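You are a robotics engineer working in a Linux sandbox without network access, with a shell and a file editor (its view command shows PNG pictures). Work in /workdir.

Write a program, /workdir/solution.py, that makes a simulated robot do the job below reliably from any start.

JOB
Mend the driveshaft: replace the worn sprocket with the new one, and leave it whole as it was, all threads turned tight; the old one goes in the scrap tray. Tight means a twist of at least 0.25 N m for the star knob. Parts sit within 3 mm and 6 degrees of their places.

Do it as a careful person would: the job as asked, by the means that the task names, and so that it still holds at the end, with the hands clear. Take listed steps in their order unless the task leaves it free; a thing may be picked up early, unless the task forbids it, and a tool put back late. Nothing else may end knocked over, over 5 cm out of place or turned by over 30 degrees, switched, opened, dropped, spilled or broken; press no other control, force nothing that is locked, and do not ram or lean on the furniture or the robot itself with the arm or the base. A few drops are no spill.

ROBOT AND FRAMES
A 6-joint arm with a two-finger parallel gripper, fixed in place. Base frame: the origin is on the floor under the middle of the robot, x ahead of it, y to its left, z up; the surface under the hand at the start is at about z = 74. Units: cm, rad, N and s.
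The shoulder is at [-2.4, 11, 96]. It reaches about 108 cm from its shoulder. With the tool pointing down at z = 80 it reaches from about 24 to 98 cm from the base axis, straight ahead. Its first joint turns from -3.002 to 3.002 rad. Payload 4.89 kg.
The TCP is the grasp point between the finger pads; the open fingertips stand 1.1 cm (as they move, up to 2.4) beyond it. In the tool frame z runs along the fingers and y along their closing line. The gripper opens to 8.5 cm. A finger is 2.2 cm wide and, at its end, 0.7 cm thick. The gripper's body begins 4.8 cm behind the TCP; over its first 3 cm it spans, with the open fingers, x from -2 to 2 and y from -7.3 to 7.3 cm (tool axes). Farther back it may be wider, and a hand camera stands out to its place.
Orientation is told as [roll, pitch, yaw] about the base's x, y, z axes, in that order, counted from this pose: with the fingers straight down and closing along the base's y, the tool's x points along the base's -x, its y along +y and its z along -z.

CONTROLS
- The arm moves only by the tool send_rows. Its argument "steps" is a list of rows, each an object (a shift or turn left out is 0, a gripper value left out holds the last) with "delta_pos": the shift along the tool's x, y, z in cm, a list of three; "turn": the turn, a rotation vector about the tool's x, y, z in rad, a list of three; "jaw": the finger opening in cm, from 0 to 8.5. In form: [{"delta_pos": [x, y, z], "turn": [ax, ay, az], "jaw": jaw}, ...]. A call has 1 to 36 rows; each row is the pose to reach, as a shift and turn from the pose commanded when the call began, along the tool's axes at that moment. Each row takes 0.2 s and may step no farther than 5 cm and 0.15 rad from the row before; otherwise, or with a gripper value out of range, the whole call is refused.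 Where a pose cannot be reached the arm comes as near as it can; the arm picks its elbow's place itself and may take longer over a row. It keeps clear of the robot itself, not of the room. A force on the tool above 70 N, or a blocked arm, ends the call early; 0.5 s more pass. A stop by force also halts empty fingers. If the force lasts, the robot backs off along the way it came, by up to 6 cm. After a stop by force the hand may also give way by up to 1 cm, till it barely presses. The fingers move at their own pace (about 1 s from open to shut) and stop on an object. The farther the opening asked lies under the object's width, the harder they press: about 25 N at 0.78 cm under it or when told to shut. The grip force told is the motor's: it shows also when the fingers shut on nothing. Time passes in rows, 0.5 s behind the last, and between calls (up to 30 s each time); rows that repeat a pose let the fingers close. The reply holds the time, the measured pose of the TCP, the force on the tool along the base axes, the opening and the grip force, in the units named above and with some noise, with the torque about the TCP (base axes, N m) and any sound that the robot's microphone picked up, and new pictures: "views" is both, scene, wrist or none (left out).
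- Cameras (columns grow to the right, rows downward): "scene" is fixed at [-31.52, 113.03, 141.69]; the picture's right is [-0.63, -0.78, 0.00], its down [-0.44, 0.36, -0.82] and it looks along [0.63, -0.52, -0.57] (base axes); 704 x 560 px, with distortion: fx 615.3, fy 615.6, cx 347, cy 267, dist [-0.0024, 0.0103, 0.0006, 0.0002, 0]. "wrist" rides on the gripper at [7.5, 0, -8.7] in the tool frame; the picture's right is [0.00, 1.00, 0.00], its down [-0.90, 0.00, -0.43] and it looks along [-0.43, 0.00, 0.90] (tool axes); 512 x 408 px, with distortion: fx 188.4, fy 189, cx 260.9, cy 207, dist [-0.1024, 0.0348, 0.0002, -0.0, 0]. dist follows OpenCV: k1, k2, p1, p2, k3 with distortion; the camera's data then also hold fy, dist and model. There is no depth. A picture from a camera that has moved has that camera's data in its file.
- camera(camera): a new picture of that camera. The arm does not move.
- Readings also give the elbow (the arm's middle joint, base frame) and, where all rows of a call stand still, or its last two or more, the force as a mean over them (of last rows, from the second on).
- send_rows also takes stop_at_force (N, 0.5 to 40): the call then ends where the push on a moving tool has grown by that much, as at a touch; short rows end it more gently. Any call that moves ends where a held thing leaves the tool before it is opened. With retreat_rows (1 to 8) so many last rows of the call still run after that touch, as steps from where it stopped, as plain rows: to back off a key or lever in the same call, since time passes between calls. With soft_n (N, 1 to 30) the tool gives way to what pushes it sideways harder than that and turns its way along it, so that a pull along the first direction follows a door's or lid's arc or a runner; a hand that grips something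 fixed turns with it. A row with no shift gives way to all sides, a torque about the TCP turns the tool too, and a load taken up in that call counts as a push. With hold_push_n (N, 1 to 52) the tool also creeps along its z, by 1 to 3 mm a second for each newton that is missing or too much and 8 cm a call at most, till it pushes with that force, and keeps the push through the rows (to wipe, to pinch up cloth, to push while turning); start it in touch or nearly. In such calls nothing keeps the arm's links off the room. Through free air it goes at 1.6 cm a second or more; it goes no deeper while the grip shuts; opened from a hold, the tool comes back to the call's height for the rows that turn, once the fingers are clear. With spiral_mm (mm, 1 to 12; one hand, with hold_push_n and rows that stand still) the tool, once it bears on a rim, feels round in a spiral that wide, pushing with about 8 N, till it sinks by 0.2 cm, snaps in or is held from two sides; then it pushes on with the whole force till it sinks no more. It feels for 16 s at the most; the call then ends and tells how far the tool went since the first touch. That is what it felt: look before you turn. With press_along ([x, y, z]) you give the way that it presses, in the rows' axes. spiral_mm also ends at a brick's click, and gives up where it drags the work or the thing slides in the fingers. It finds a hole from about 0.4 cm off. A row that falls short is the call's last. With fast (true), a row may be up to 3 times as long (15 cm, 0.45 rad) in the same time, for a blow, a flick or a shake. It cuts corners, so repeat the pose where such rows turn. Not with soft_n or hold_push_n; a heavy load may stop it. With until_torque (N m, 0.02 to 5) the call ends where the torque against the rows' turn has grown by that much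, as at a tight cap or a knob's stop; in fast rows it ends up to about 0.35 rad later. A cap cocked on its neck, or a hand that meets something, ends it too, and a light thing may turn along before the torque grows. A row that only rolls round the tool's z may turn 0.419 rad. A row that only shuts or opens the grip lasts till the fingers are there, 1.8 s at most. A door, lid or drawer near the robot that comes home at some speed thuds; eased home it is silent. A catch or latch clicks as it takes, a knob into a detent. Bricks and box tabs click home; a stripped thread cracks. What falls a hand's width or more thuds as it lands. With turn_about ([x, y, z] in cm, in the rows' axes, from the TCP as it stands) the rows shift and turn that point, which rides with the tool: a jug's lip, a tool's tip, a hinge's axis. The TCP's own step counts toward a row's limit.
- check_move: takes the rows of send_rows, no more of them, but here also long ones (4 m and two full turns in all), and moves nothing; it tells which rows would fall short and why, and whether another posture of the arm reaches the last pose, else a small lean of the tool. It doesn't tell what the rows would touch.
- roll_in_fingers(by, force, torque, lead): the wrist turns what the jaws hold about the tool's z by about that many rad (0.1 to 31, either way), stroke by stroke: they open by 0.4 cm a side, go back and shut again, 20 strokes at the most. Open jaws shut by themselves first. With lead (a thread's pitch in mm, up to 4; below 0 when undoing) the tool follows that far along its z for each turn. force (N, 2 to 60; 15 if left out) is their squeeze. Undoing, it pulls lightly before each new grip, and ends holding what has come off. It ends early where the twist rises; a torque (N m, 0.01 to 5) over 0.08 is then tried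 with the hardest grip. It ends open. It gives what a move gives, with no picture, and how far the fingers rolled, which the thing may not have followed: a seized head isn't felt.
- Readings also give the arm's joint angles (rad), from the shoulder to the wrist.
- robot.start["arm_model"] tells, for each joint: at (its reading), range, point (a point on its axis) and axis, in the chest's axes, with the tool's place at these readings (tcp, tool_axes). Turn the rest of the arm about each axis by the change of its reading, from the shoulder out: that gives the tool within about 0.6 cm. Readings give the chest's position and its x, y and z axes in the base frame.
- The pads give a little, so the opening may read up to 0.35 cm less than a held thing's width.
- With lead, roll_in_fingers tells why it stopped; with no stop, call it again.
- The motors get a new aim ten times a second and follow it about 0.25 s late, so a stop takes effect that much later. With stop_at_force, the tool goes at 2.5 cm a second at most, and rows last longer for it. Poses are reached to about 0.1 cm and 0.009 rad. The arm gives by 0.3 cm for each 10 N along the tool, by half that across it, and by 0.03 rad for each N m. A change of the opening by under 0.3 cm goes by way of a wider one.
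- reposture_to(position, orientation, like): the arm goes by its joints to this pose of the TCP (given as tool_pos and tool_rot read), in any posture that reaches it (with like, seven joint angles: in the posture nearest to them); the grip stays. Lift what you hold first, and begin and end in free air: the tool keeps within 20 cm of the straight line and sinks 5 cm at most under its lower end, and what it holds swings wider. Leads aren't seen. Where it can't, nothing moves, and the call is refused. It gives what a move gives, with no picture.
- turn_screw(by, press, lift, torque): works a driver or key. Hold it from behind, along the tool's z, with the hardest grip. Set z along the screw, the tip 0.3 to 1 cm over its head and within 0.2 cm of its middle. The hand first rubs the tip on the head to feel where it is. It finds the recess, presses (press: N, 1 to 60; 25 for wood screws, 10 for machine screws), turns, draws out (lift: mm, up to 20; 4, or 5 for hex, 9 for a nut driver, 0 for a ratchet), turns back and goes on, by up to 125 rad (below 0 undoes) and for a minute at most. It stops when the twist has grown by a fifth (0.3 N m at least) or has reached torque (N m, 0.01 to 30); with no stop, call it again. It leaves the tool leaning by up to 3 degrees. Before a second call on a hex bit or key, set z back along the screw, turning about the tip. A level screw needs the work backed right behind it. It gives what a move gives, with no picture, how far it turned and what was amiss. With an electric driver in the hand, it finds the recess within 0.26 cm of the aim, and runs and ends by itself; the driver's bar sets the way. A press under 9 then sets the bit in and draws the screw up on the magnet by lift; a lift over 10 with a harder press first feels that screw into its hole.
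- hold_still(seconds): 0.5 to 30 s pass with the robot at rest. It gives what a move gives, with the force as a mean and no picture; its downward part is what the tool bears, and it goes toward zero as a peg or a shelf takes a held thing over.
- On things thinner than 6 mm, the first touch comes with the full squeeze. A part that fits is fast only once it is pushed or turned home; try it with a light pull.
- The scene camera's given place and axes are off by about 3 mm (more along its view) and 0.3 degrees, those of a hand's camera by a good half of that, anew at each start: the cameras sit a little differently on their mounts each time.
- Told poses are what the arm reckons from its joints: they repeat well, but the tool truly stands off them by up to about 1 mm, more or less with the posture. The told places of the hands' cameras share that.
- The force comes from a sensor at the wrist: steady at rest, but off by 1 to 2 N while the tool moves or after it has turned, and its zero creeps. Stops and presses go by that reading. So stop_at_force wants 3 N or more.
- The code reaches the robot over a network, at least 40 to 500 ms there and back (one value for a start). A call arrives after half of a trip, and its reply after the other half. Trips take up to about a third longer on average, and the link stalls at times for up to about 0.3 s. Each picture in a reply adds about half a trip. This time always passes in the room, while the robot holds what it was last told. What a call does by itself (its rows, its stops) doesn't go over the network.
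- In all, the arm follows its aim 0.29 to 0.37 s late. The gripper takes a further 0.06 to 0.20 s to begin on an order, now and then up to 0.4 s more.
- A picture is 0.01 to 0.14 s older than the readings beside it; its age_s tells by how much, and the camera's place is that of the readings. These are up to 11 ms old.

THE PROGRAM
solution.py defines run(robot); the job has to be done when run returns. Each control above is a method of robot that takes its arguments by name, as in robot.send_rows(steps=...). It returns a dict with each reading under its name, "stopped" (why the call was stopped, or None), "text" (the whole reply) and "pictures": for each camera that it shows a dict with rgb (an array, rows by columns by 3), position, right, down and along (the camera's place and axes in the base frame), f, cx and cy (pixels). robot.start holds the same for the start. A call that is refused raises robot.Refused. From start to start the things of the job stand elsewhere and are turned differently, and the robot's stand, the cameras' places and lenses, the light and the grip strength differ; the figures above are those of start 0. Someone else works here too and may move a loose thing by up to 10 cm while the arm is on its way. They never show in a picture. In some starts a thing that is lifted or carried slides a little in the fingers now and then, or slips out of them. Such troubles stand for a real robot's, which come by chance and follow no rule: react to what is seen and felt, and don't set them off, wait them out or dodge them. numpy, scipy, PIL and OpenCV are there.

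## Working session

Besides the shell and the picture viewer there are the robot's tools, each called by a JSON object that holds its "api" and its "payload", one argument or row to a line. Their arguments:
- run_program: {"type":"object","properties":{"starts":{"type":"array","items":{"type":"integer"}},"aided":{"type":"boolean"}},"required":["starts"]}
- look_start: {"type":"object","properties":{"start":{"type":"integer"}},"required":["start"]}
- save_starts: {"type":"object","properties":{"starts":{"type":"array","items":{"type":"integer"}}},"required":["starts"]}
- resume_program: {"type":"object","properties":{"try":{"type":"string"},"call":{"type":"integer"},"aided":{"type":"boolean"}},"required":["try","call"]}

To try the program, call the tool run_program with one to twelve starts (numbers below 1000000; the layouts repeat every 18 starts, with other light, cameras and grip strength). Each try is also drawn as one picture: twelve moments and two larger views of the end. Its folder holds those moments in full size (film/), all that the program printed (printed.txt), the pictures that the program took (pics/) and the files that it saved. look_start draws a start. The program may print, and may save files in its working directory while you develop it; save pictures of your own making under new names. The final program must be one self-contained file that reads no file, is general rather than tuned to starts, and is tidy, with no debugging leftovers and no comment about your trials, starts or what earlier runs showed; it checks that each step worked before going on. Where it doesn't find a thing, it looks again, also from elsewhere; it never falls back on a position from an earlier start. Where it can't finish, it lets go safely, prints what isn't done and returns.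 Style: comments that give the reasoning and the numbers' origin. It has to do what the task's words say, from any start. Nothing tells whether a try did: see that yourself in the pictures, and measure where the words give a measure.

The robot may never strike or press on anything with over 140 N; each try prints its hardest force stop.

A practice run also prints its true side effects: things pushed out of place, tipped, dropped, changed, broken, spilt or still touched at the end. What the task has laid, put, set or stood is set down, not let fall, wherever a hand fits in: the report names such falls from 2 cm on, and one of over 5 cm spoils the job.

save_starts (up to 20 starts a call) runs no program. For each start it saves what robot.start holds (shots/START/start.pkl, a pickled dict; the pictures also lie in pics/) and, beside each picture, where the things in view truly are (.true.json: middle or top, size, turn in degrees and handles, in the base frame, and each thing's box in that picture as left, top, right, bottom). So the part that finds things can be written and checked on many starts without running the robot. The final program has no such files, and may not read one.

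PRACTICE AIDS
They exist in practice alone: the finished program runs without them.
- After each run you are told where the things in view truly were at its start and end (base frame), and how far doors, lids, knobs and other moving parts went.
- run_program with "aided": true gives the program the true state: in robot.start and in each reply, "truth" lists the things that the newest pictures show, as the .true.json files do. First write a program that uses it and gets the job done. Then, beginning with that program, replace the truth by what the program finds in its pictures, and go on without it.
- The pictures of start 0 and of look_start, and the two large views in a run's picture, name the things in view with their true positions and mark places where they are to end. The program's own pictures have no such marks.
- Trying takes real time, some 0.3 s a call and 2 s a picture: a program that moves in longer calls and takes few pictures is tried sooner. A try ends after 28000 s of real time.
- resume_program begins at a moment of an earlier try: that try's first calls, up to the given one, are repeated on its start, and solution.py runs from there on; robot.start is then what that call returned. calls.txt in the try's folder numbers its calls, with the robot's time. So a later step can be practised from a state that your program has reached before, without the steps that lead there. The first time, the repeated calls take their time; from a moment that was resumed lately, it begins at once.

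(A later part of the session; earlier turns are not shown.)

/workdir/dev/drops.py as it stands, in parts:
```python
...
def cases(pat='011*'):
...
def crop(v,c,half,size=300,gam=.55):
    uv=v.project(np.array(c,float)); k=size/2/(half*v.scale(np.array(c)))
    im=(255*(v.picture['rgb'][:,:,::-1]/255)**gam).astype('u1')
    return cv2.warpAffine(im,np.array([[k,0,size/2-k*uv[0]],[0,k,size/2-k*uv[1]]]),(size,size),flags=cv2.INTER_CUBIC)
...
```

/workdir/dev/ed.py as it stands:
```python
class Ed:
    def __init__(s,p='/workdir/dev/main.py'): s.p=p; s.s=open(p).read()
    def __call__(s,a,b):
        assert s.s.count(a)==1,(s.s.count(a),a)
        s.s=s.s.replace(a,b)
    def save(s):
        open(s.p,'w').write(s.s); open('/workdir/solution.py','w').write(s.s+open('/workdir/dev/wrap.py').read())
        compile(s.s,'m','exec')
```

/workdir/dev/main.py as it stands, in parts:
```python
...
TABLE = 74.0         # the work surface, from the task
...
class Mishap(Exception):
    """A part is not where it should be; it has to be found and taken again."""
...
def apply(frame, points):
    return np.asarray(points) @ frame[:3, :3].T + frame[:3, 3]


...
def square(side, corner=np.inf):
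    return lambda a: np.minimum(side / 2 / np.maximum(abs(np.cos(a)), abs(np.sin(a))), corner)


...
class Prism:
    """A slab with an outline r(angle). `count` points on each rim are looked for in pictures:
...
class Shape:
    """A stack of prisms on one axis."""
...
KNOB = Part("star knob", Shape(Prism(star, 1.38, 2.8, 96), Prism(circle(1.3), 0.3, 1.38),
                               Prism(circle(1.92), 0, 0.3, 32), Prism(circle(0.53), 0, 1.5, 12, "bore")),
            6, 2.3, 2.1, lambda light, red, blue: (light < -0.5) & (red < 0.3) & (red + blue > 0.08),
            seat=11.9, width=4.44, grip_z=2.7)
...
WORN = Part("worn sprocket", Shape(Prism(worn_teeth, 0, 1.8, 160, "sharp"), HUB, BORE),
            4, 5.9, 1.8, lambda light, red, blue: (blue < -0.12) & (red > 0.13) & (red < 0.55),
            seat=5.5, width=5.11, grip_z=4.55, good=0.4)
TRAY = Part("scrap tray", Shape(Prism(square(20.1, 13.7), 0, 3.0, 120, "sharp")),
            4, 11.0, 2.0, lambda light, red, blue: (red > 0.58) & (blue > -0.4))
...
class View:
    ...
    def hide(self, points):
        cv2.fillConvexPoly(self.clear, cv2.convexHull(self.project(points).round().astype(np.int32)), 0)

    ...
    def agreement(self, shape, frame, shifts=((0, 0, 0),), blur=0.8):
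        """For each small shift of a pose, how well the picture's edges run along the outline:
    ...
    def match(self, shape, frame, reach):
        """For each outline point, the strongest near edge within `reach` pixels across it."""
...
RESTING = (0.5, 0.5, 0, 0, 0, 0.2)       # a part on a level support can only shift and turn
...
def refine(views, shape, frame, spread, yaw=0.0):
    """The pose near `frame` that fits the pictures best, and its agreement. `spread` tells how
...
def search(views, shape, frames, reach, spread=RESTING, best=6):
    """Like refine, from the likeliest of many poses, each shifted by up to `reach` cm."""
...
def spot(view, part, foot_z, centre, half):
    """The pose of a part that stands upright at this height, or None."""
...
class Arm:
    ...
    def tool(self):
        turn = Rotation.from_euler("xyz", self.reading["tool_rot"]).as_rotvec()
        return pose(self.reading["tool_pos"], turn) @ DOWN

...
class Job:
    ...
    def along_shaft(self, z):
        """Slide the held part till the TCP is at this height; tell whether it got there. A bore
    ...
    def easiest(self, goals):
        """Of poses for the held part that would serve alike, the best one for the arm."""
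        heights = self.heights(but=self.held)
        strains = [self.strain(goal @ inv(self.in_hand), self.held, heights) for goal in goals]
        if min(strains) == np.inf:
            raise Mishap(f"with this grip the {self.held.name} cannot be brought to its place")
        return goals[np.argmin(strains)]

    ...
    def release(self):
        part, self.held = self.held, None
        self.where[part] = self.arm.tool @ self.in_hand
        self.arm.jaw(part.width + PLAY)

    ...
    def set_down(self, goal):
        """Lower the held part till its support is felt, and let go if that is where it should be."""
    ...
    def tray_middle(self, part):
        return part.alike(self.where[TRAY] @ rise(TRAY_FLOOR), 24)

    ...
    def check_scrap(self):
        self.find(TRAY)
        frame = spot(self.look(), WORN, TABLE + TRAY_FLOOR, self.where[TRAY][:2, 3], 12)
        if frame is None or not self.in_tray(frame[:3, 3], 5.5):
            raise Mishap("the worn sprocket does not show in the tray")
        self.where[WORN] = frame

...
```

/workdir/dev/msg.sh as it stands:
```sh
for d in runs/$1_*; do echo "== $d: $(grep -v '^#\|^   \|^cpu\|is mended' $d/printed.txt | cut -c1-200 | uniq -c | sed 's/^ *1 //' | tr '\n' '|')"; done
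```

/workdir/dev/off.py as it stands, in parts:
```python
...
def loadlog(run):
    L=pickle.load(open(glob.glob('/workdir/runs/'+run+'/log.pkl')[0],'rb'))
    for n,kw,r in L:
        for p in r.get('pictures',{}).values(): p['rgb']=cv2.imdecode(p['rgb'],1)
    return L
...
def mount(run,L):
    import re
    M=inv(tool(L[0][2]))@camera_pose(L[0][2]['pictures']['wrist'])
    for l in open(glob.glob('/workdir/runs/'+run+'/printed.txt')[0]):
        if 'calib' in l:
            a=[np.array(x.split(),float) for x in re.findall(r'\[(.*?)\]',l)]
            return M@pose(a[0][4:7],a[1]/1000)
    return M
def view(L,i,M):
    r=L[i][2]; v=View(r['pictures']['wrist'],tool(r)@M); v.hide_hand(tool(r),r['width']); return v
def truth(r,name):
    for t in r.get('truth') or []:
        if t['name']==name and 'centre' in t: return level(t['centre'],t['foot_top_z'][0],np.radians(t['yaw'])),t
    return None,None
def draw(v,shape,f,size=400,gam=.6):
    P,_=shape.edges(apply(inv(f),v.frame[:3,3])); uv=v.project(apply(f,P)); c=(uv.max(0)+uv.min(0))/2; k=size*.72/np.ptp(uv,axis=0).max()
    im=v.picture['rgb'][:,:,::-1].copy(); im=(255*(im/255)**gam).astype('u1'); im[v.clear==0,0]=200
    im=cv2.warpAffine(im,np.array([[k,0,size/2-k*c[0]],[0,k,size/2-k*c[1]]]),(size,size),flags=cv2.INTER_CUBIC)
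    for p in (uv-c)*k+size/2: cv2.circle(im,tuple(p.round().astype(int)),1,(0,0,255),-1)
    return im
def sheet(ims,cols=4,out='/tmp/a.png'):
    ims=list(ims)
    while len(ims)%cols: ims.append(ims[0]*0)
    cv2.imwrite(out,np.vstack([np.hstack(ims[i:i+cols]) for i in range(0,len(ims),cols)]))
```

View /workdir/runs/014_start101/film.png

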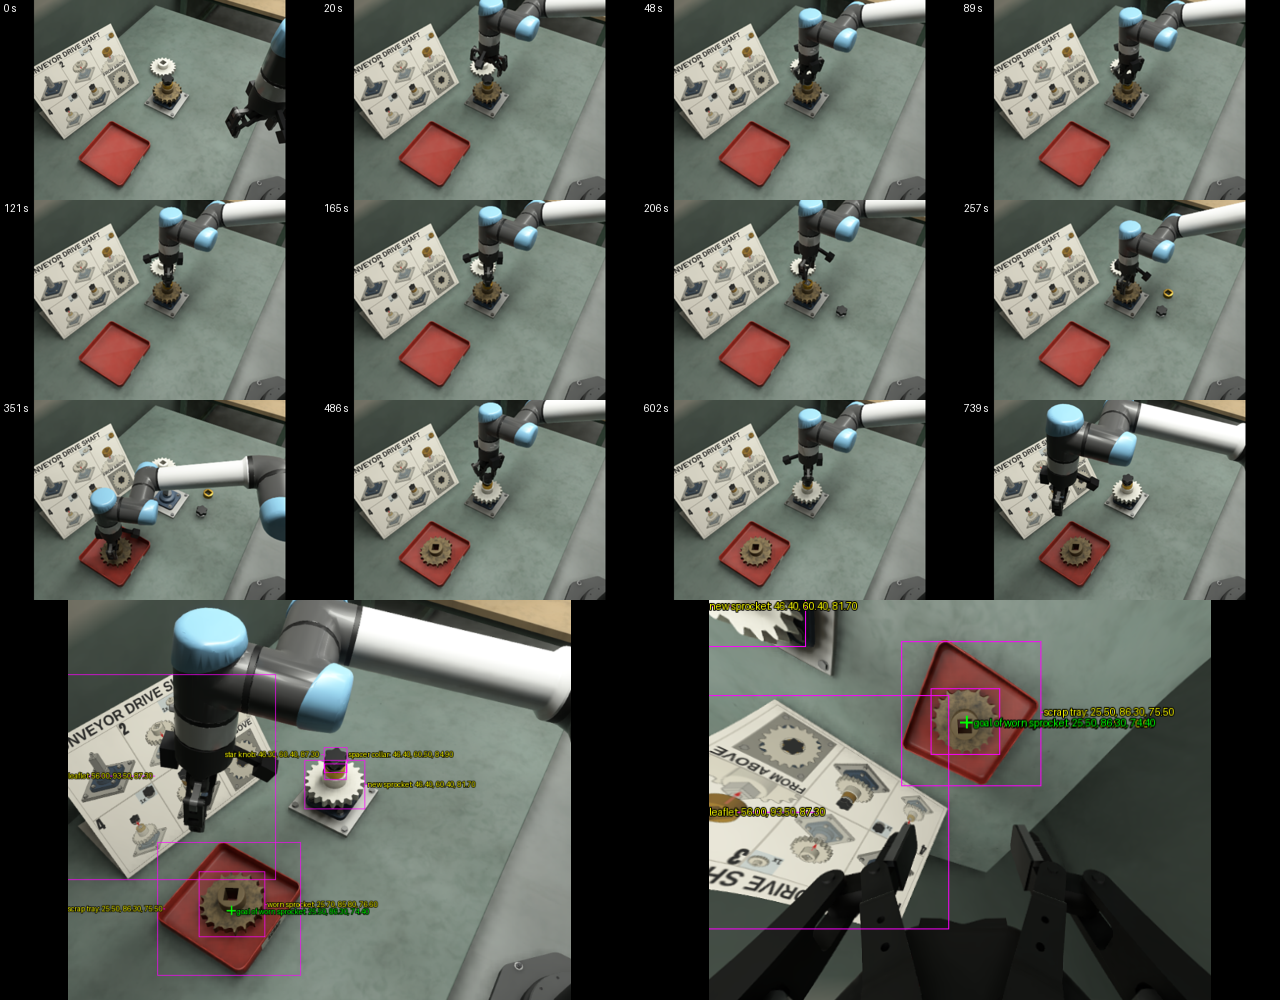

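```bash
cd /workdir && python - <<'E'
import sys; sys.path.insert(0,'dev')
from ed import Ed
rep=Ed()
rep("""            raise Mishap(f"the {self.held.name} catches on the shaft")
""","""            part = self.held
            self.along_shaft(tool[2, 3])
            self.release()
            raise Mishap(f"the {part.name} catches on the shaft")
""")
rep("""                self.set_down(goal)
                return self.check_scrap()""","""                self.set_down(self.easiest(self.tray_middle(part)))
                return self.check_scrap()""")
rep.save()
E
```

```text
(no output)
```

{"api": "run_program", "payload": {
  "starts": [111,112,113,114,115,116,117,118,119,120,121,122],
  "aided": true
}}

```text
start 111: the program ran to its end; ended at 895 s after 440 calls; force stops 0; side effects: none; picture: runs/015_start111/film.png
truly, at the start (base frame, cm): new sprocket middle [70.8, 37.2, 76.2], turned -14.0 degrees; spacer collar middle [46.3, 53.4, 84.9], turned -45.0 degrees; star knob middle [46.3, 53.4, 87.3], turned -45.0 degrees; worn sprocket middle [46.3, 53.4, 81.7], turned -45.0 degrees; scrap tray top [25.5, 79.2, 74.4], turned -45.0 degrees
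truly, at the end (base frame, cm): new sprocket middle [46.4, 53.4, 81.7], turned -45.0 degrees; spacer collar middle [46.3, 53.4, 84.9], turned -45.0 degrees; star knob middle [46.3, 53.4, 87.3], turned 91.0 degrees; worn sprocket middle [25.9, 78.5, 76.6], turned -19.0 degrees; scrap tray top [25.5, 79.2, 74.4], turned -45.0 degrees; scrap tray middle [25.5, 79.2, 75.5], turned -45.0 degrees; leaflet middle [55.3, 89.4, 87.3], turned -36.0 degrees

start 112: the program ran to its end; ended at 627 s after 361 calls; force stops 0; side effects: none; picture: runs/015_start112/film.png
truly, at the start (base frame, cm): new sprocket middle [70.8, 54.5, 76.2], turned -113.0 degrees; spacer collar middle [53.4, 67.5, 84.9], turned -45.0 degrees; star knob middle [53.4, 67.5, 87.3], turned -45.0 degrees; worn sprocket middle [53.4, 67.5, 81.7], turned -45.0 degrees; scrap tray top [32.5, 93.3, 74.4], turned -45.0 degrees
truly, at the end (base frame, cm): new sprocket middle [53.3, 67.5, 81.7], turned -135.0 degrees; spacer collar middle [53.4, 67.5, 84.9], turned -45.0 degrees; star knob middle [53.4, 67.5, 87.3], turned 94.0 degrees; worn sprocket middle [32.8, 93.1, 76.6], turned -30.0 degrees; scrap tray top [32.5, 93.3, 74.4], turned -45.0 degrees; scrap tray middle [32.5, 93.3, 75.5], turned -45.0 degrees

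start 113: the program ran to its end; ended at 671 s after 347 calls; force stops 0; side effects: none; picture: runs/015_start113/film.png
truly, at the start (base frame, cm): new sprocket middle [60.8, 65.2, 76.2], turned 22.0 degrees; spacer collar middle [39.3, 67.5, 84.9], turned -45.0 degrees; star knob middle [39.3, 67.5, 87.3], turned -45.0 degrees; worn sprocket middle [39.3, 67.5, 81.7], turned -45.0 degrees; scrap tray top [18.4, 93.3, 74.4], turned -45.0 degrees
truly, at the end (base frame, cm): new sprocket middle [39.2, 67.5, 81.7], turned 45.0 degrees; spacer collar middle [39.3, 67.5, 84.9], turned -45.0 degrees; star knob middle [39.3, 67.5, 87.3], turned 106.0 degrees; worn sprocket middle [18.7, 93.2, 76.6], turned -30.0 degrees; scrap tray top [18.4, 93.3, 74.4], turned -45.0 degrees; scrap tray middle [18.4, 93.3, 75.5], turned -45.0 degrees; leaflet middle [44.3, 98.7, 87.3], turned -44.0 degrees

start 114: the program ran to its end; ended at 802 s after 418 calls; force stops 0; side effects: none; picture: runs/015_start114/film.png
truly, at the start (base frame, cm): new sprocket middle [63.0, 42.9, 76.2], turned 126.0 degrees; spacer collar middle [46.3, 53.4, 84.9], turned -45.0 degrees; star knob middle [46.3, 53.4, 87.3], turned -45.0 degrees; worn sprocket middle [46.3, 53.4, 81.7], turned -45.0 degrees; scrap tray top [25.5, 79.2, 74.4], turned -45.0 degrees
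truly, at the end (base frame, cm): new sprocket middle [46.3, 53.4, 81.7], turned 135.0 degrees; spacer collar middle [46.3, 53.4, 84.9], turned -45.0 degrees; star knob middle [46.3, 53.4, 87.3], turned 91.0 degrees; worn sprocket middle [25.7, 79.4, 76.6], turned -30.0 degrees; scrap tray top [25.5, 79.2, 74.4], turned -45.0 degrees; scrap tray middle [25.5, 79.2, 75.5], turned -45.0 degrees

start 115: the program ran to its end; ended at 861 s after 400 calls; force stops 0; side effects: none; picture: runs/015_start115/film.png
truly, at the start (base frame, cm): new sprocket middle [49.4, 35.8, 76.2], turned 13.0 degrees; spacer collar middle [49.9, 64.0, 84.9], turned -45.0 degrees; star knob middle [49.9, 64.0, 87.3], turned -45.0 degrees; worn sprocket middle [49.9, 64.0, 81.7], turned -45.0 degrees; scrap tray top [29.0, 89.8, 74.4], turned -45.0 degrees
truly, at the end (base frame, cm): new sprocket middle [49.9, 64.0, 81.7], turned 45.0 degrees; spacer collar middle [49.9, 64.0, 84.9], turned -46.0 degrees; star knob middle [49.9, 64.0, 87.3], turned 96.0 degrees; worn sprocket middle [29.5, 89.9, 76.6], turned -21.0 degrees; scrap tray top [29.0, 89.8, 74.4], turned -45.0 degrees; scrap tray middle [29.0, 89.8, 75.5], turned -45.0 degrees

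start 116: the program ran to its end; ended at 689 s after 390 calls; force stops 0; side effects: none; picture: runs/015_start116/film.png
truly, at the start (base frame, cm): new sprocket middle [67.7, 41.4, 76.2], turned -51.0 degrees; spacer collar middle [53.4, 60.4, 84.9], turned -45.0 degrees; star knob middle [53.4, 60.4, 87.3], turned -45.0 degrees; worn sprocket middle [53.4, 60.4, 81.7], turned -45.0 degrees; scrap tray top [32.5, 86.3, 74.4], turned -45.0 degrees
truly, at the end (base frame, cm): new sprocket middle [53.4, 60.4, 81.7], turned -45.0 degrees; spacer collar middle [53.4, 60.4, 84.9], turned -44.0 degrees; star knob middle [53.4, 60.4, 87.3], turned 90.0 degrees; worn sprocket middle [33.2, 86.3, 76.6], turned -30.0 degrees; scrap tray top [32.5, 86.3, 74.4], turned -45.0 degrees; scrap tray middle [32.5, 86.3, 75.5], turned -45.0 degrees

start 117: the program ran to its end; ended at 638 s after 337 calls; force stops 0; side effects: none; picture: runs/015_start117/film.png
truly, at the start (base frame, cm): new sprocket middle [65.6, 42.6, 76.2], turned 47.0 degrees; spacer collar middle [39.3, 60.4, 84.9], turned -45.0 degrees; star knob middle [39.3, 60.4, 87.3], turned -45.0 degrees; worn sprocket middle [39.3, 60.4, 81.7], turned -45.0 degrees; scrap tray top [18.4, 86.3, 74.4], turned -45.0 degrees
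truly, at the end (base frame, cm): new sprocket middle [39.3, 60.5, 81.7], turned 45.0 degrees; spacer collar middle [39.3, 60.5, 84.9], turned -45.0 degrees; star knob middle [39.3, 60.4, 87.3], turned 100.0 degrees; worn sprocket middle [18.9, 86.3, 76.6], turned -15.0 degrees; scrap tray top [18.4, 86.3, 74.4], turned -45.0 degrees; scrap tray middle [18.4, 86.3, 75.5], turned -45.0 degrees

start 118: the program ran to its end; ended at 667 s after 353 calls; force stops 0; side effects: none; picture: runs/015_start118/film.png
truly, at the start (base frame, cm): new sprocket middle [47.3, 46.3, 76.2], turned -104.0 degrees; spacer collar middle [49.9, 71.1, 84.9], turned -45.0 degrees; star knob middle [49.9, 71.1, 87.3], turned -45.0 degrees; worn sprocket middle [49.9, 71.1, 81.7], turned -45.0 degrees; scrap tray top [29.0, 96.9, 74.4], turned -45.0 degrees
truly, at the end (base frame, cm): new sprocket middle [49.8, 71.1, 81.7], turned -45.0 degrees; spacer collar middle [49.8, 71.1, 84.9], turned -46.0 degrees; star knob middle [49.9, 71.1, 87.3], turned 101.0 degrees; worn sprocket middle [29.5, 96.9, 76.6], turned -24.0 degrees; scrap tray top [29.0, 96.9, 74.4], turned -45.0 degrees; scrap tray middle [29.0, 96.9, 75.5], turned -45.0 degrees; leaflet middle [64.9, 94.9, 87.3], turned -51.0 degrees

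start 119: the program ran to its end; ended at 631 s after 339 calls; force stops 0; side effects: none; picture: runs/015_start119/film.png
truly, at the start (base frame, cm): new sprocket middle [66.5, 57.2, 76.2], turned -145.0 degrees; spacer collar middle [46.3, 60.4, 84.9], turned -45.0 degrees; star knob middle [46.3, 60.4, 87.3], turned -45.0 degrees; worn sprocket middle [46.3, 60.4, 81.7], turned -45.0 degrees; scrap tray top [25.5, 86.3, 74.4], turned -45.0 degrees
truly, at the end (base frame, cm): new sprocket middle [46.4, 60.5, 81.7], turned -135.0 degrees; spacer collar middle [46.3, 60.5, 84.9], turned -45.0 degrees; star knob middle [46.3, 60.4, 87.3], turned 99.0 degrees; worn sprocket middle [26.0, 86.3, 76.6], turned -15.0 degrees; scrap tray top [25.5, 86.3, 74.4], turned -45.0 degrees; scrap tray middle [25.5, 86.3, 75.5], turned -45.0 degrees; leaflet middle [56.0, 93.5, 87.3], turned -57.0 degrees

start 120: the program ran to its end; ended at 639 s after 348 calls; force stops 0; side effects: none; picture: runs/015_start120/film.png
truly, at the start (base frame, cm): new sprocket middle [64.8, 35.7, 76.2], turned 107.0 degrees; spacer collar middle [46.3, 53.4, 84.9], turned -45.0 degrees; star knob middle [46.3, 53.4, 87.3], turned -45.0 degrees; worn sprocket middle [46.3, 53.4, 81.7], turned -45.0 degrees; scrap tray top [25.5, 79.2, 74.4], turned -45.0 degrees
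truly, at the end (base frame, cm): new sprocket middle [46.3, 53.4, 81.7], turned 135.0 degrees; spacer collar middle [46.3, 53.4, 84.9], turned -45.0 degrees; star knob middle [46.3, 53.4, 87.3], turned 90.0 degrees; worn sprocket middle [26.0, 79.2, 76.6], turned -30.0 degrees; scrap tray top [25.5, 79.2, 74.4], turned -45.0 degrees; scrap tray middle [25.5, 79.2, 75.5], turned -45.0 degrees; leaflet middle [58.9, 88.8, 87.3], turned -42.0 degrees

start 121: the program ran to its end; ended at 726 s after 401 calls; force stops 0; side effects: none; picture: runs/015_start121/film.png
truly, at the start (base frame, cm): new sprocket middle [64.4, 40.6, 76.2], turned 99.0 degrees; spacer collar middle [53.4, 60.4, 84.9], turned -45.0 degrees; star knob middle [53.4, 60.4, 87.3], turned -45.0 degrees; worn sprocket middle [53.4, 60.4, 81.7], turned -45.0 degrees; scrap tray top [32.5, 86.3, 74.4], turned -45.0 degrees
truly, at the end (base frame, cm): new sprocket middle [53.4, 60.4, 81.7], turned 135.0 degrees; spacer collar middle [53.4, 60.4, 84.9], turned -45.0 degrees; star knob middle [53.4, 60.4, 87.3], turned 90.0 degrees; worn sprocket middle [33.1, 86.4, 76.6], turned -30.0 degrees; scrap tray top [32.5, 86.3, 74.4], turned -45.0 degrees; scrap tray middle [32.5, 86.3, 75.5], turned -45.0 degrees

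start 122: the program ran to its end; ended at 656 s after 365 calls; force stops 0; side effects: none; picture: runs/015_start122/film.png
truly, at the start (base frame, cm): new sprocket middle [66.9, 53.7, 76.2], turned 143.0 degrees; spacer collar middle [46.3, 60.4, 84.9], turned -45.0 degrees; star knob middle [46.3, 60.4, 87.3], turned -45.0 degrees; worn sprocket middle [46.3, 60.4, 81.7], turned -45.0 degrees; scrap tray top [25.5, 86.3, 74.4], turned -45.0 degrees
truly, at the end (base frame, cm): new sprocket middle [46.3, 60.5, 81.7], turned 135.0 degrees; spacer collar middle [46.3, 60.5, 84.9], turned -45.0 degrees; star knob middle [46.3, 60.4, 87.3], turned 96.0 degrees; worn sprocket middle [26.0, 86.3, 76.6], turned -15.0 degrees; scrap tray top [25.5, 86.3, 74.4], turned -45.0 degrees; scrap tray middle [25.5, 86.3, 75.5], turned -45.0 degrees; leaflet middle [59.4, 97.0, 87.3], turned -46.0 degrees
```

```bash
cd /workdir && sh dev/msg.sh 015
```

```text
== runs/015_start111: Trying again: the worn sprocket slipped out of the fingers.|      2 Trying again: the new sprocket slipped out of the fingers.|The star knob is tight with 0.48 N m.|
== runs/015_start112: The star knob is tight with 0.55 N m.|
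== runs/015_start113: The star knob is tight with 0.45 N m.|
== runs/015_start114:       2 Trying again: the spacer collar slipped out of the fingers.|The star knob is tight with 0.45 N m.|
== runs/015_start115: Trying again: the spacer collar slipped out of the fingers.|The star knob is tight with 0.41 N m.|
== runs/015_start116: Trying again: the spacer collar slipped out of the fingers.|The star knob is tight with 0.52 N m.|
== runs/015_start117: The star knob is tight with 0.46 N m.|
== runs/015_start118: Trying again: the new sprocket is not where it was seen.|The star knob is tight with 0.42 N m.|
== runs/015_start119: Trying again: the new sprocket is not where it was seen.|The star knob is tight with 0.41 N m.|
== runs/015_start120: The star knob is tight with 0.50 N m.|
== runs/015_start121: Trying again: the new sprocket slipped out of the fingers.|The star knob is tight with 0.55 N m.|
== runs/015_start122: The star knob is tight with 0.40 N m.|
```

```bash
cd /workdir && cat > dev/slips.py <<'E'
import sys,glob,re
for pat in sys.argv[1:]:
  for p in sorted(glob.glob('/workdir/runs/%s_*/printed.txt'%pat)):
    L=open(p).read().split('\n')
    for i,l in enumerate(L):
        if 'slipped out' in l:
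            prev=[x for x in L[max(0,i-5):i] if 'STOP' in x] or [L[i-2]]
            m=re.match(r'#(\d+) (\S+) t\d+ (\[.*?\])',prev[-1])
            nxt=[x for x in L[i:i+80] if 'examine' in x and 'true' in x][:1]
            print(p.split('/')[-2],l[18:-28],m.group(1,2,3) if m else '',nxt[0].split('|')[1] if nxt else '?')
E
python dev/slips.py 013 014 015; grep -h 'scrap tray\|worn sprocket.*scrap' runs/015_start116/printed.txt runs/015_start120/printed.txt | cut -c1-200
```

```text
013_start30 worn sprocket ('130', 'take>lift', '[46.3, 53.4, 91.5]')  true [46.3, 53.4, 81.7] foot 79.5 y-45.0 t0
013_start30 new sprocket ('182', 'slide_on>line_up>travel', '[48.8, 51.09, 93.02]')  true [58.6, 41.8, 76.2] foot 74.0 y115.0 t0
013_start34 new sprocket ('155', 'take>lift', '[58.67, 38.08, 92.03]')  true [58.8, 38.1, 76.2] foot 74.0 y55.0 t0
014_start101 worn sprocket ('130', 'take>lift>along_shaft', '[46.23, 60.53, 88.04]')  true [46.3, 60.5, 81.7] foot 79.5 y-45.0 t0
014_start107 new sprocket ('151', 'take>lift', '[58.83, 42.16, 92.82]')  true [58.7, 42.1, 76.2] foot 74.0 y-147.0 t0
015_start111 worn sprocket ('129', 'take>lift>along_shaft', '[46.32, 53.37, 87.48]')  true [46.4, 53.4, 81.7] foot 79.5 y-45.0 t0
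015_start111 new sprocket ('181', 'take>lift', '[70.82, 37.15, 92.95]')  true [70.8, 37.5, 76.2] foot 74.0 y-22.0 t0
015_start111 new sprocket ('206', 'take>lift', '[70.79, 37.43, 89.51]')  true [70.8, 37.6, 76.2] foot 74.0 y-22.0 t0
015_start114 spacer collar ('181', 'take>lift', '[43.84, 34.34, 90.21]')  true [44.3, 33.8, 75.0] foot 74.0 y-63.0 t0
015_start114 spacer collar ('205', 'take>lift', '[44.28, 33.85, 91.08]')  true [47.1, 29.5, 75.0] foot 74.0 y-67.0 t0
015_start115 spacer collar ('180', 'take>lift', '[31.33, 59.35, 88.41]')  true [31.3, 59.4, 75.0] foot 74.0 y-31.0 t0
015_start116 spacer collar ('107', 'take>lift>along_shaft', '[53.44, 60.43, 90.1]')  true [53.4, 60.4, 84.9] foot 83.9 y-45.0 t0
015_start121 new sprocket ('155', 'take>lift', '[64.37, 40.59, 92.97]')  true [64.4, 40.6, 76.2] foot 74.0 y96.0 t0
    search scrap tray survey>recognise>spot>search score 0.90 [33.01 85.61 74.  ] y44.8 t0.0 | true [32.5, 86.3, 75.5] foot 74.0 y-45.0 t0
    fit scrap tray scrap>recognise>refine score 0.77 [33.14 86.22 74.  ] y45.3 t0.0 | true [32.5, 86.3, 75.5] foot 74.0 y-45.0 t0
    fit worn sprocket scrap>set_down>measure_held>refine score 0.72 [33.06 85.6  88.52] y59.5 t0.3 | true [33.0, 85.7, 90.6] foot 88.4 y-31.0 t0
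    fit worn sprocket scrap>set_down>measure_held>refine score 0.79 [33.16 86.26 74.49] y60.5 t0.3 | true [33.2, 86.3, 76.6] foot 74.4 y-30.0 t0
    fit scrap tray check_scrap>find>recognise>refine score 0.81 [33.11 86.23 74.  ] y45.2 t0.0 | true [32.5, 86.3, 75.5] foot 74.0 y-45.0 t0
    search worn sprocket scrap>check_scrap>spot>search score 0.71 [33.24 86.23 74.4 ] y59.1 t0.0 | true [33.2, 86.3, 76.6] foot 74.4 y-30.0 t0
    fit scrap tray check_scrap>find>recognise>refine score 0.81 [33.09 86.26 74.  ] y45.2 t0.0 | true [32.5, 86.3, 75.5] foot 74.0 y-45.0 t0
    search worn sprocket inspect>check_scrap>spot>search score 0.73 [33.26 86.25 74.4 ] y59.2 t0.0 | true [33.2, 86.3, 76.6] foot 74.4 y-30.0 t0
    search scrap tray survey>recognise>spot>search score 0.90 [25.64 78.77 74.  ] y45.2 t0.0 | true [25.5, 79.2, 75.5] foot 74.0 y-45.0 t0
    fit scrap tray scrap>recognise>refine score 0.73 [25.97 79.2  74.  ] y45.0 t0.0 | true [25.5, 79.2, 75.5] foot 74.0 y-45.0 t0
    fit worn sprocket scrap>set_down>measure_held>refine score 0.79 [25.66 78.78 88.4 ] y59.7 t0.1 | true [25.7, 78.8, 90.6] foot 88.4 y-30.0 t0
    fit worn sprocket scrap>set_down>measure_held>refine score 0.83 [26.   79.22 74.48] y60.2 t0.1 | true [26.0, 79.2, 76.6] foot 74.4 y-30.0 t0
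    fit scrap tray check_scrap>find>recognise>refine score 0.75 [25.9 79.2 74. ] y45.1 t0.0 | true [25.5, 79.2, 75.5] foot 74.0 y-45.0 t0
    search worn sprocket scrap>check_scrap>spot>search score 0.77 [26.   79.22 74.4 ] y59.7 t0.0 | true [26.0, 79.2, 76.6] foot 74.4 y-30.0 t0
    fit scrap tray check_scrap>find>recognise>refine score 0.74 [25.92 79.2  74.  ] y45.1 t0.0 | true [25.5, 79.2, 75.5] foot 74.0 y-45.0 t0
    search worn sprocket inspect>check_scrap>spot>search score 0.78 [26.  79.2 74.4] y59.9 t0.0 | true [26.0, 79.2, 76.6] foot 74.4 y-30.0 t0
```

```bash
cd /workdir && cat > /tmp/v.py <<'E'
import sys,re; sys.path.insert(0,'dev')
from off import *
ims=[]
for run in ('015_start116',):
    L=loadlog(run); M=mount(run,L)
    idx=[int(l[1:].split()[0]) for l in open('runs/%s/printed.txt'%run) if re.search('scrap>look_past>look>look|check_scrap>find>look>look',l)]
    for i in idx[:2]:
        v=view(L,i,M); f,t=truth(L[i][2],'scrap tray'); print(t)
        ims.append(draw(v,TRAY.shape,f,700))
sheet(ims,2)
E
python /tmp/v.py
```

```text
{'name': 'scrap tray', 'centre': [32.5, 86.3, 75.5], 'size': [20.0, 20.0, 3.0], 'yaw': -45.0, 'tilt': 0, 'foot_top_z': [74.0, 77.0]}
{'name': 'scrap tray', 'centre': [32.5, 86.3, 75.5], 'size': [20.0, 20.0, 3.0], 'yaw': -45.0, 'tilt': 0, 'foot_top_z': [74.0, 77.0]}
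```

View /tmp/a.png

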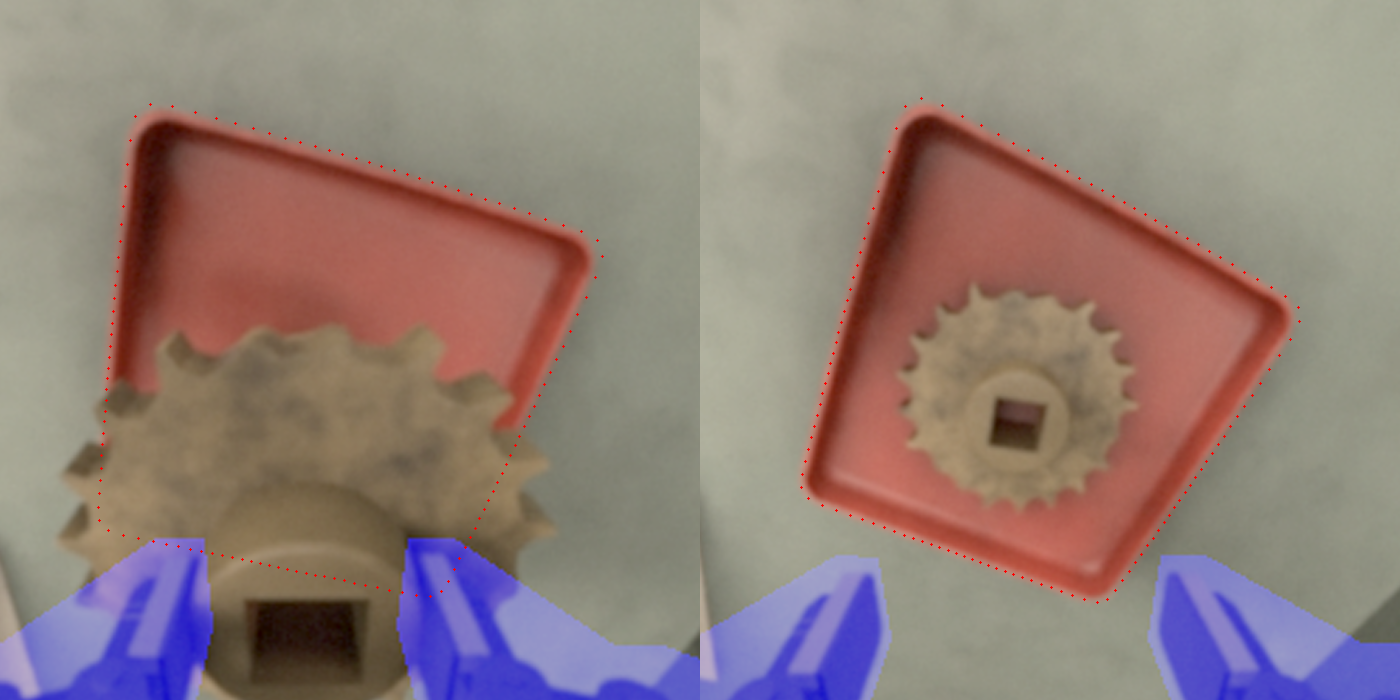

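```bash
cd /workdir && cat > /tmp/v.py <<'E'
import sys,re,os; sys.path.insert(0,'dev')
from off import *
C=[]
for d in sorted(glob.glob('runs/015_*')):
    run=os.path.basename(d)
    L=loadlog(run); M=mount(run,L); T=open('runs/%s/printed.txt'%run).read().split('\n')
    ov=[int(l[1:].split()[0]) for l in T if re.search('find_shaft>look>look',l)][0]
    idx=[int(l[1:].split()[0]) for l in T if re.search('scrap>look_past>look>look|check_scrap>find>look>look',l)]
    vs=[]
    for k,i in enumerate([ov,idx[0],idx[-1]]):
        v=view(L,i,M)
        if k==1:
            w,_=truth(L[i][2],'worn sprocket'); v.hide(apply(w,WORN.shape.hull*1.1))
        vs.append(v)
    C.append((vs,truth(L[idx[-1]][2],'scrap tray')[0]))
for name,sh in (('old',TRAY.shape),('both',Shape(Prism(square(19.9,13.5),0,2.9,80,"sharp"),Prism(square(19.2,13.05),0,3.0,120,"bore"))),('inner',Shape(Prism(square(20,13.6),0,2.9),Prism(square(19.2,13.05),0,3.0,120,"bore"))),('mid',Shape(Prism(square(19.4,13.2),0,3.0,120,"sharp")))):
    TRAY.shape=sh; E=[];S=[]
    for vs,t in C:
        f=spot(vs[0],TRAY,TABLE,t[:2,3],30); e=[norm(f[:2,3]-t[:2,3])]; s=[vs[0].agreement(sh,f)[0]]
        for v in vs[1:]:
            f,sc=refine([v],sh,f,RESTING); e.append(norm(f[:2,3]-t[:2,3])); s.append(sc)
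        E.append(e);S.append(s)
    print(name,np.mean(E,0),np.max(E,0),np.min(S,0))
E
python /tmp/v.py
```

```text
old [0.32 0.47 0.43] [0.63 0.64 0.59] [0.85 0.57 0.74]
both [1.84 1.68 1.52] [2.63 2.63 2.4 ] [0.78 0.22 0.36]
inner [2.06 1.78 1.55] [2.54 2.56 2.28] [0.77 0.33 0.36]
mid [1.3  0.95 0.85] [2.62 2.35 2.27] [0.77 0.36 0.43]
```

```bash
cd /workdir && cat dev/drops.py dev/t2.py
```

```text
import sys,re; sys.path.insert(0,'/workdir/dev')
from off import *
def cases(pat='011*'):
    for d in sorted(glob.glob('/workdir/runs/'+pat)):
        run=d.split('/')[-1]; L=loadlog(run); M=mount(run,L)
        axis=np.array([t for t in L[0][2]['truth'] if t['name']=='worn sprocket'][0]['centre'][:2])
        for l in open(d+'/printed.txt'):
            m=re.match(r'DROP (\w+ \w+) .*calls (\d+) (\d+)',l)
            if not m or m[2]==m[3]: continue
            I=[i for i in range(int(m[2]),int(m[3])) if 'wrist' in L[i][2].get('pictures',{})]
            part=[p for p in (KNOB,COLLAR,WORN,NEW) if p.name==m[1]][0]
            ts=[truth(L[i][2],part.name)[1] for i in I]; ts=[t for t in ts if t]
            if ts: yield run,I,part,[view(L,i,M) for i in I],ts[-1],axis
def crop(v,c,half,size=300,gam=.55):
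    uv=v.project(np.array(c,float)); k=size/2/(half*v.scale(np.array(c)))
    im=(255*(v.picture['rgb'][:,:,::-1]/255)**gam).astype('u1')
    return cv2.warpAffine(im,np.array([[k,0,size/2-k*uv[0]],[0,k,size/2-k*uv[1]]]),(size,size),flags=cv2.INTER_CUBIC)
if __name__=='__main__':
    ims=[]; n={}
    for run,I,part,V,t,axis in cases():
        key=(part,round(t['tilt']/45)); n[key]=n.get(key,0)+1
        if t['tilt']>20 and n[key]<=(2 if part is KNOB else 1): print(run,I,part.name,t); ims+=[crop(v,t['centre'],part.radius*1.6) for v in V]
    sheet(ims,6)
import os; os.environ['OMP_NUM_THREADS']=os.environ['OPENBLAS_NUM_THREADS']='1'
import sys,time; sys.path.insert(0,'dev')
from drops import *
from multiprocessing import Pool
cv2.setNumThreads(1)
C=[c for c in cases() if len(sys.argv)<2 or sys.argv[1] in c[2].name]
def job(j):
    run,I,part,V,t,axis=C[j]; c=np.array(t['centre']); t0=time.time()
    P=patches(V,part,TABLE+np.arange(1.,16),c[:2]+2,12)
    f=spot_fallen(V,part,c[:2]+2); h={KNOB:2.9,COLLAR:2}.get(part,4.4)
    s='%s %s %s z%.1f tilt %d | patch %s | '%(run[4:],I[0],part.name[:6],c[2]-74,t['tilt'],P[0]-c if P else None)
    if f is None: return s+'NONE'
    return s+'err %s tilt %.0f score %.2f  %.0fs'%(apply(f,(0,0,h/2))-c,np.degrees(tilt_of(f)),np.mean([v.agreement(part.shape,f)[0] for v in V]),time.time()-t0)
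with Pool() as p:
    for s in sorted(p.map(job,range(len(C))),key=lambda s:s.split()[2]): print(s)
```

```bash
cd /workdir && cat > /tmp/v.py <<'E'
import sys,re,os; sys.path.insert(0,'dev')
from drops import *
import pickle
C=list(cases())
pickle.dump([(run,I,part.name,[(v.picture,v.frame,v.clear.astype('u1')) for v in V],t,axis) for run,I,part,V,t,axis in C],open('/tmp/drops.pkl','wb'))
ims=[];n={}
for run,I,part,V,t,axis in C:
    if part is KNOB:
        print(run,I[0],t['centre'],t['tilt'],'%.1f'%norm(np.array(t['centre'][:2])-axis))
        key=round(t['tilt']/45); n[key]=n.get(key,0)+1
        if t['tilt']>20 and n[key]<=3: ims+=[crop(v,t['centre'],3.6,250) for v in V]
sheet(ims,6)
E
python /tmp/v.py
```

```text
011_start1 92 [26.2, 46.7, 75.4] 180 13.9
011_start12 97 [26.1, 45.4, 76.2] 90 21.7
011_start14 104 [21.4, 58.0, 76.2] 90 25.0
011_start15 92 [32.6, 52.7, 75.9] 168 10.2
011_start17 89 [36.1, 52.9, 75.4] 180 12.7
011_start2 90 [39.3, 60.4, 88.3] 0 0.0
011_start2 106 [33.7, 46.6, 75.4] 180 14.9
011_start3 92 [30.1, 50.4, 76.2] 90 16.5
011_start6 97 [36.6, 49.7, 76.2] 90 10.4
```

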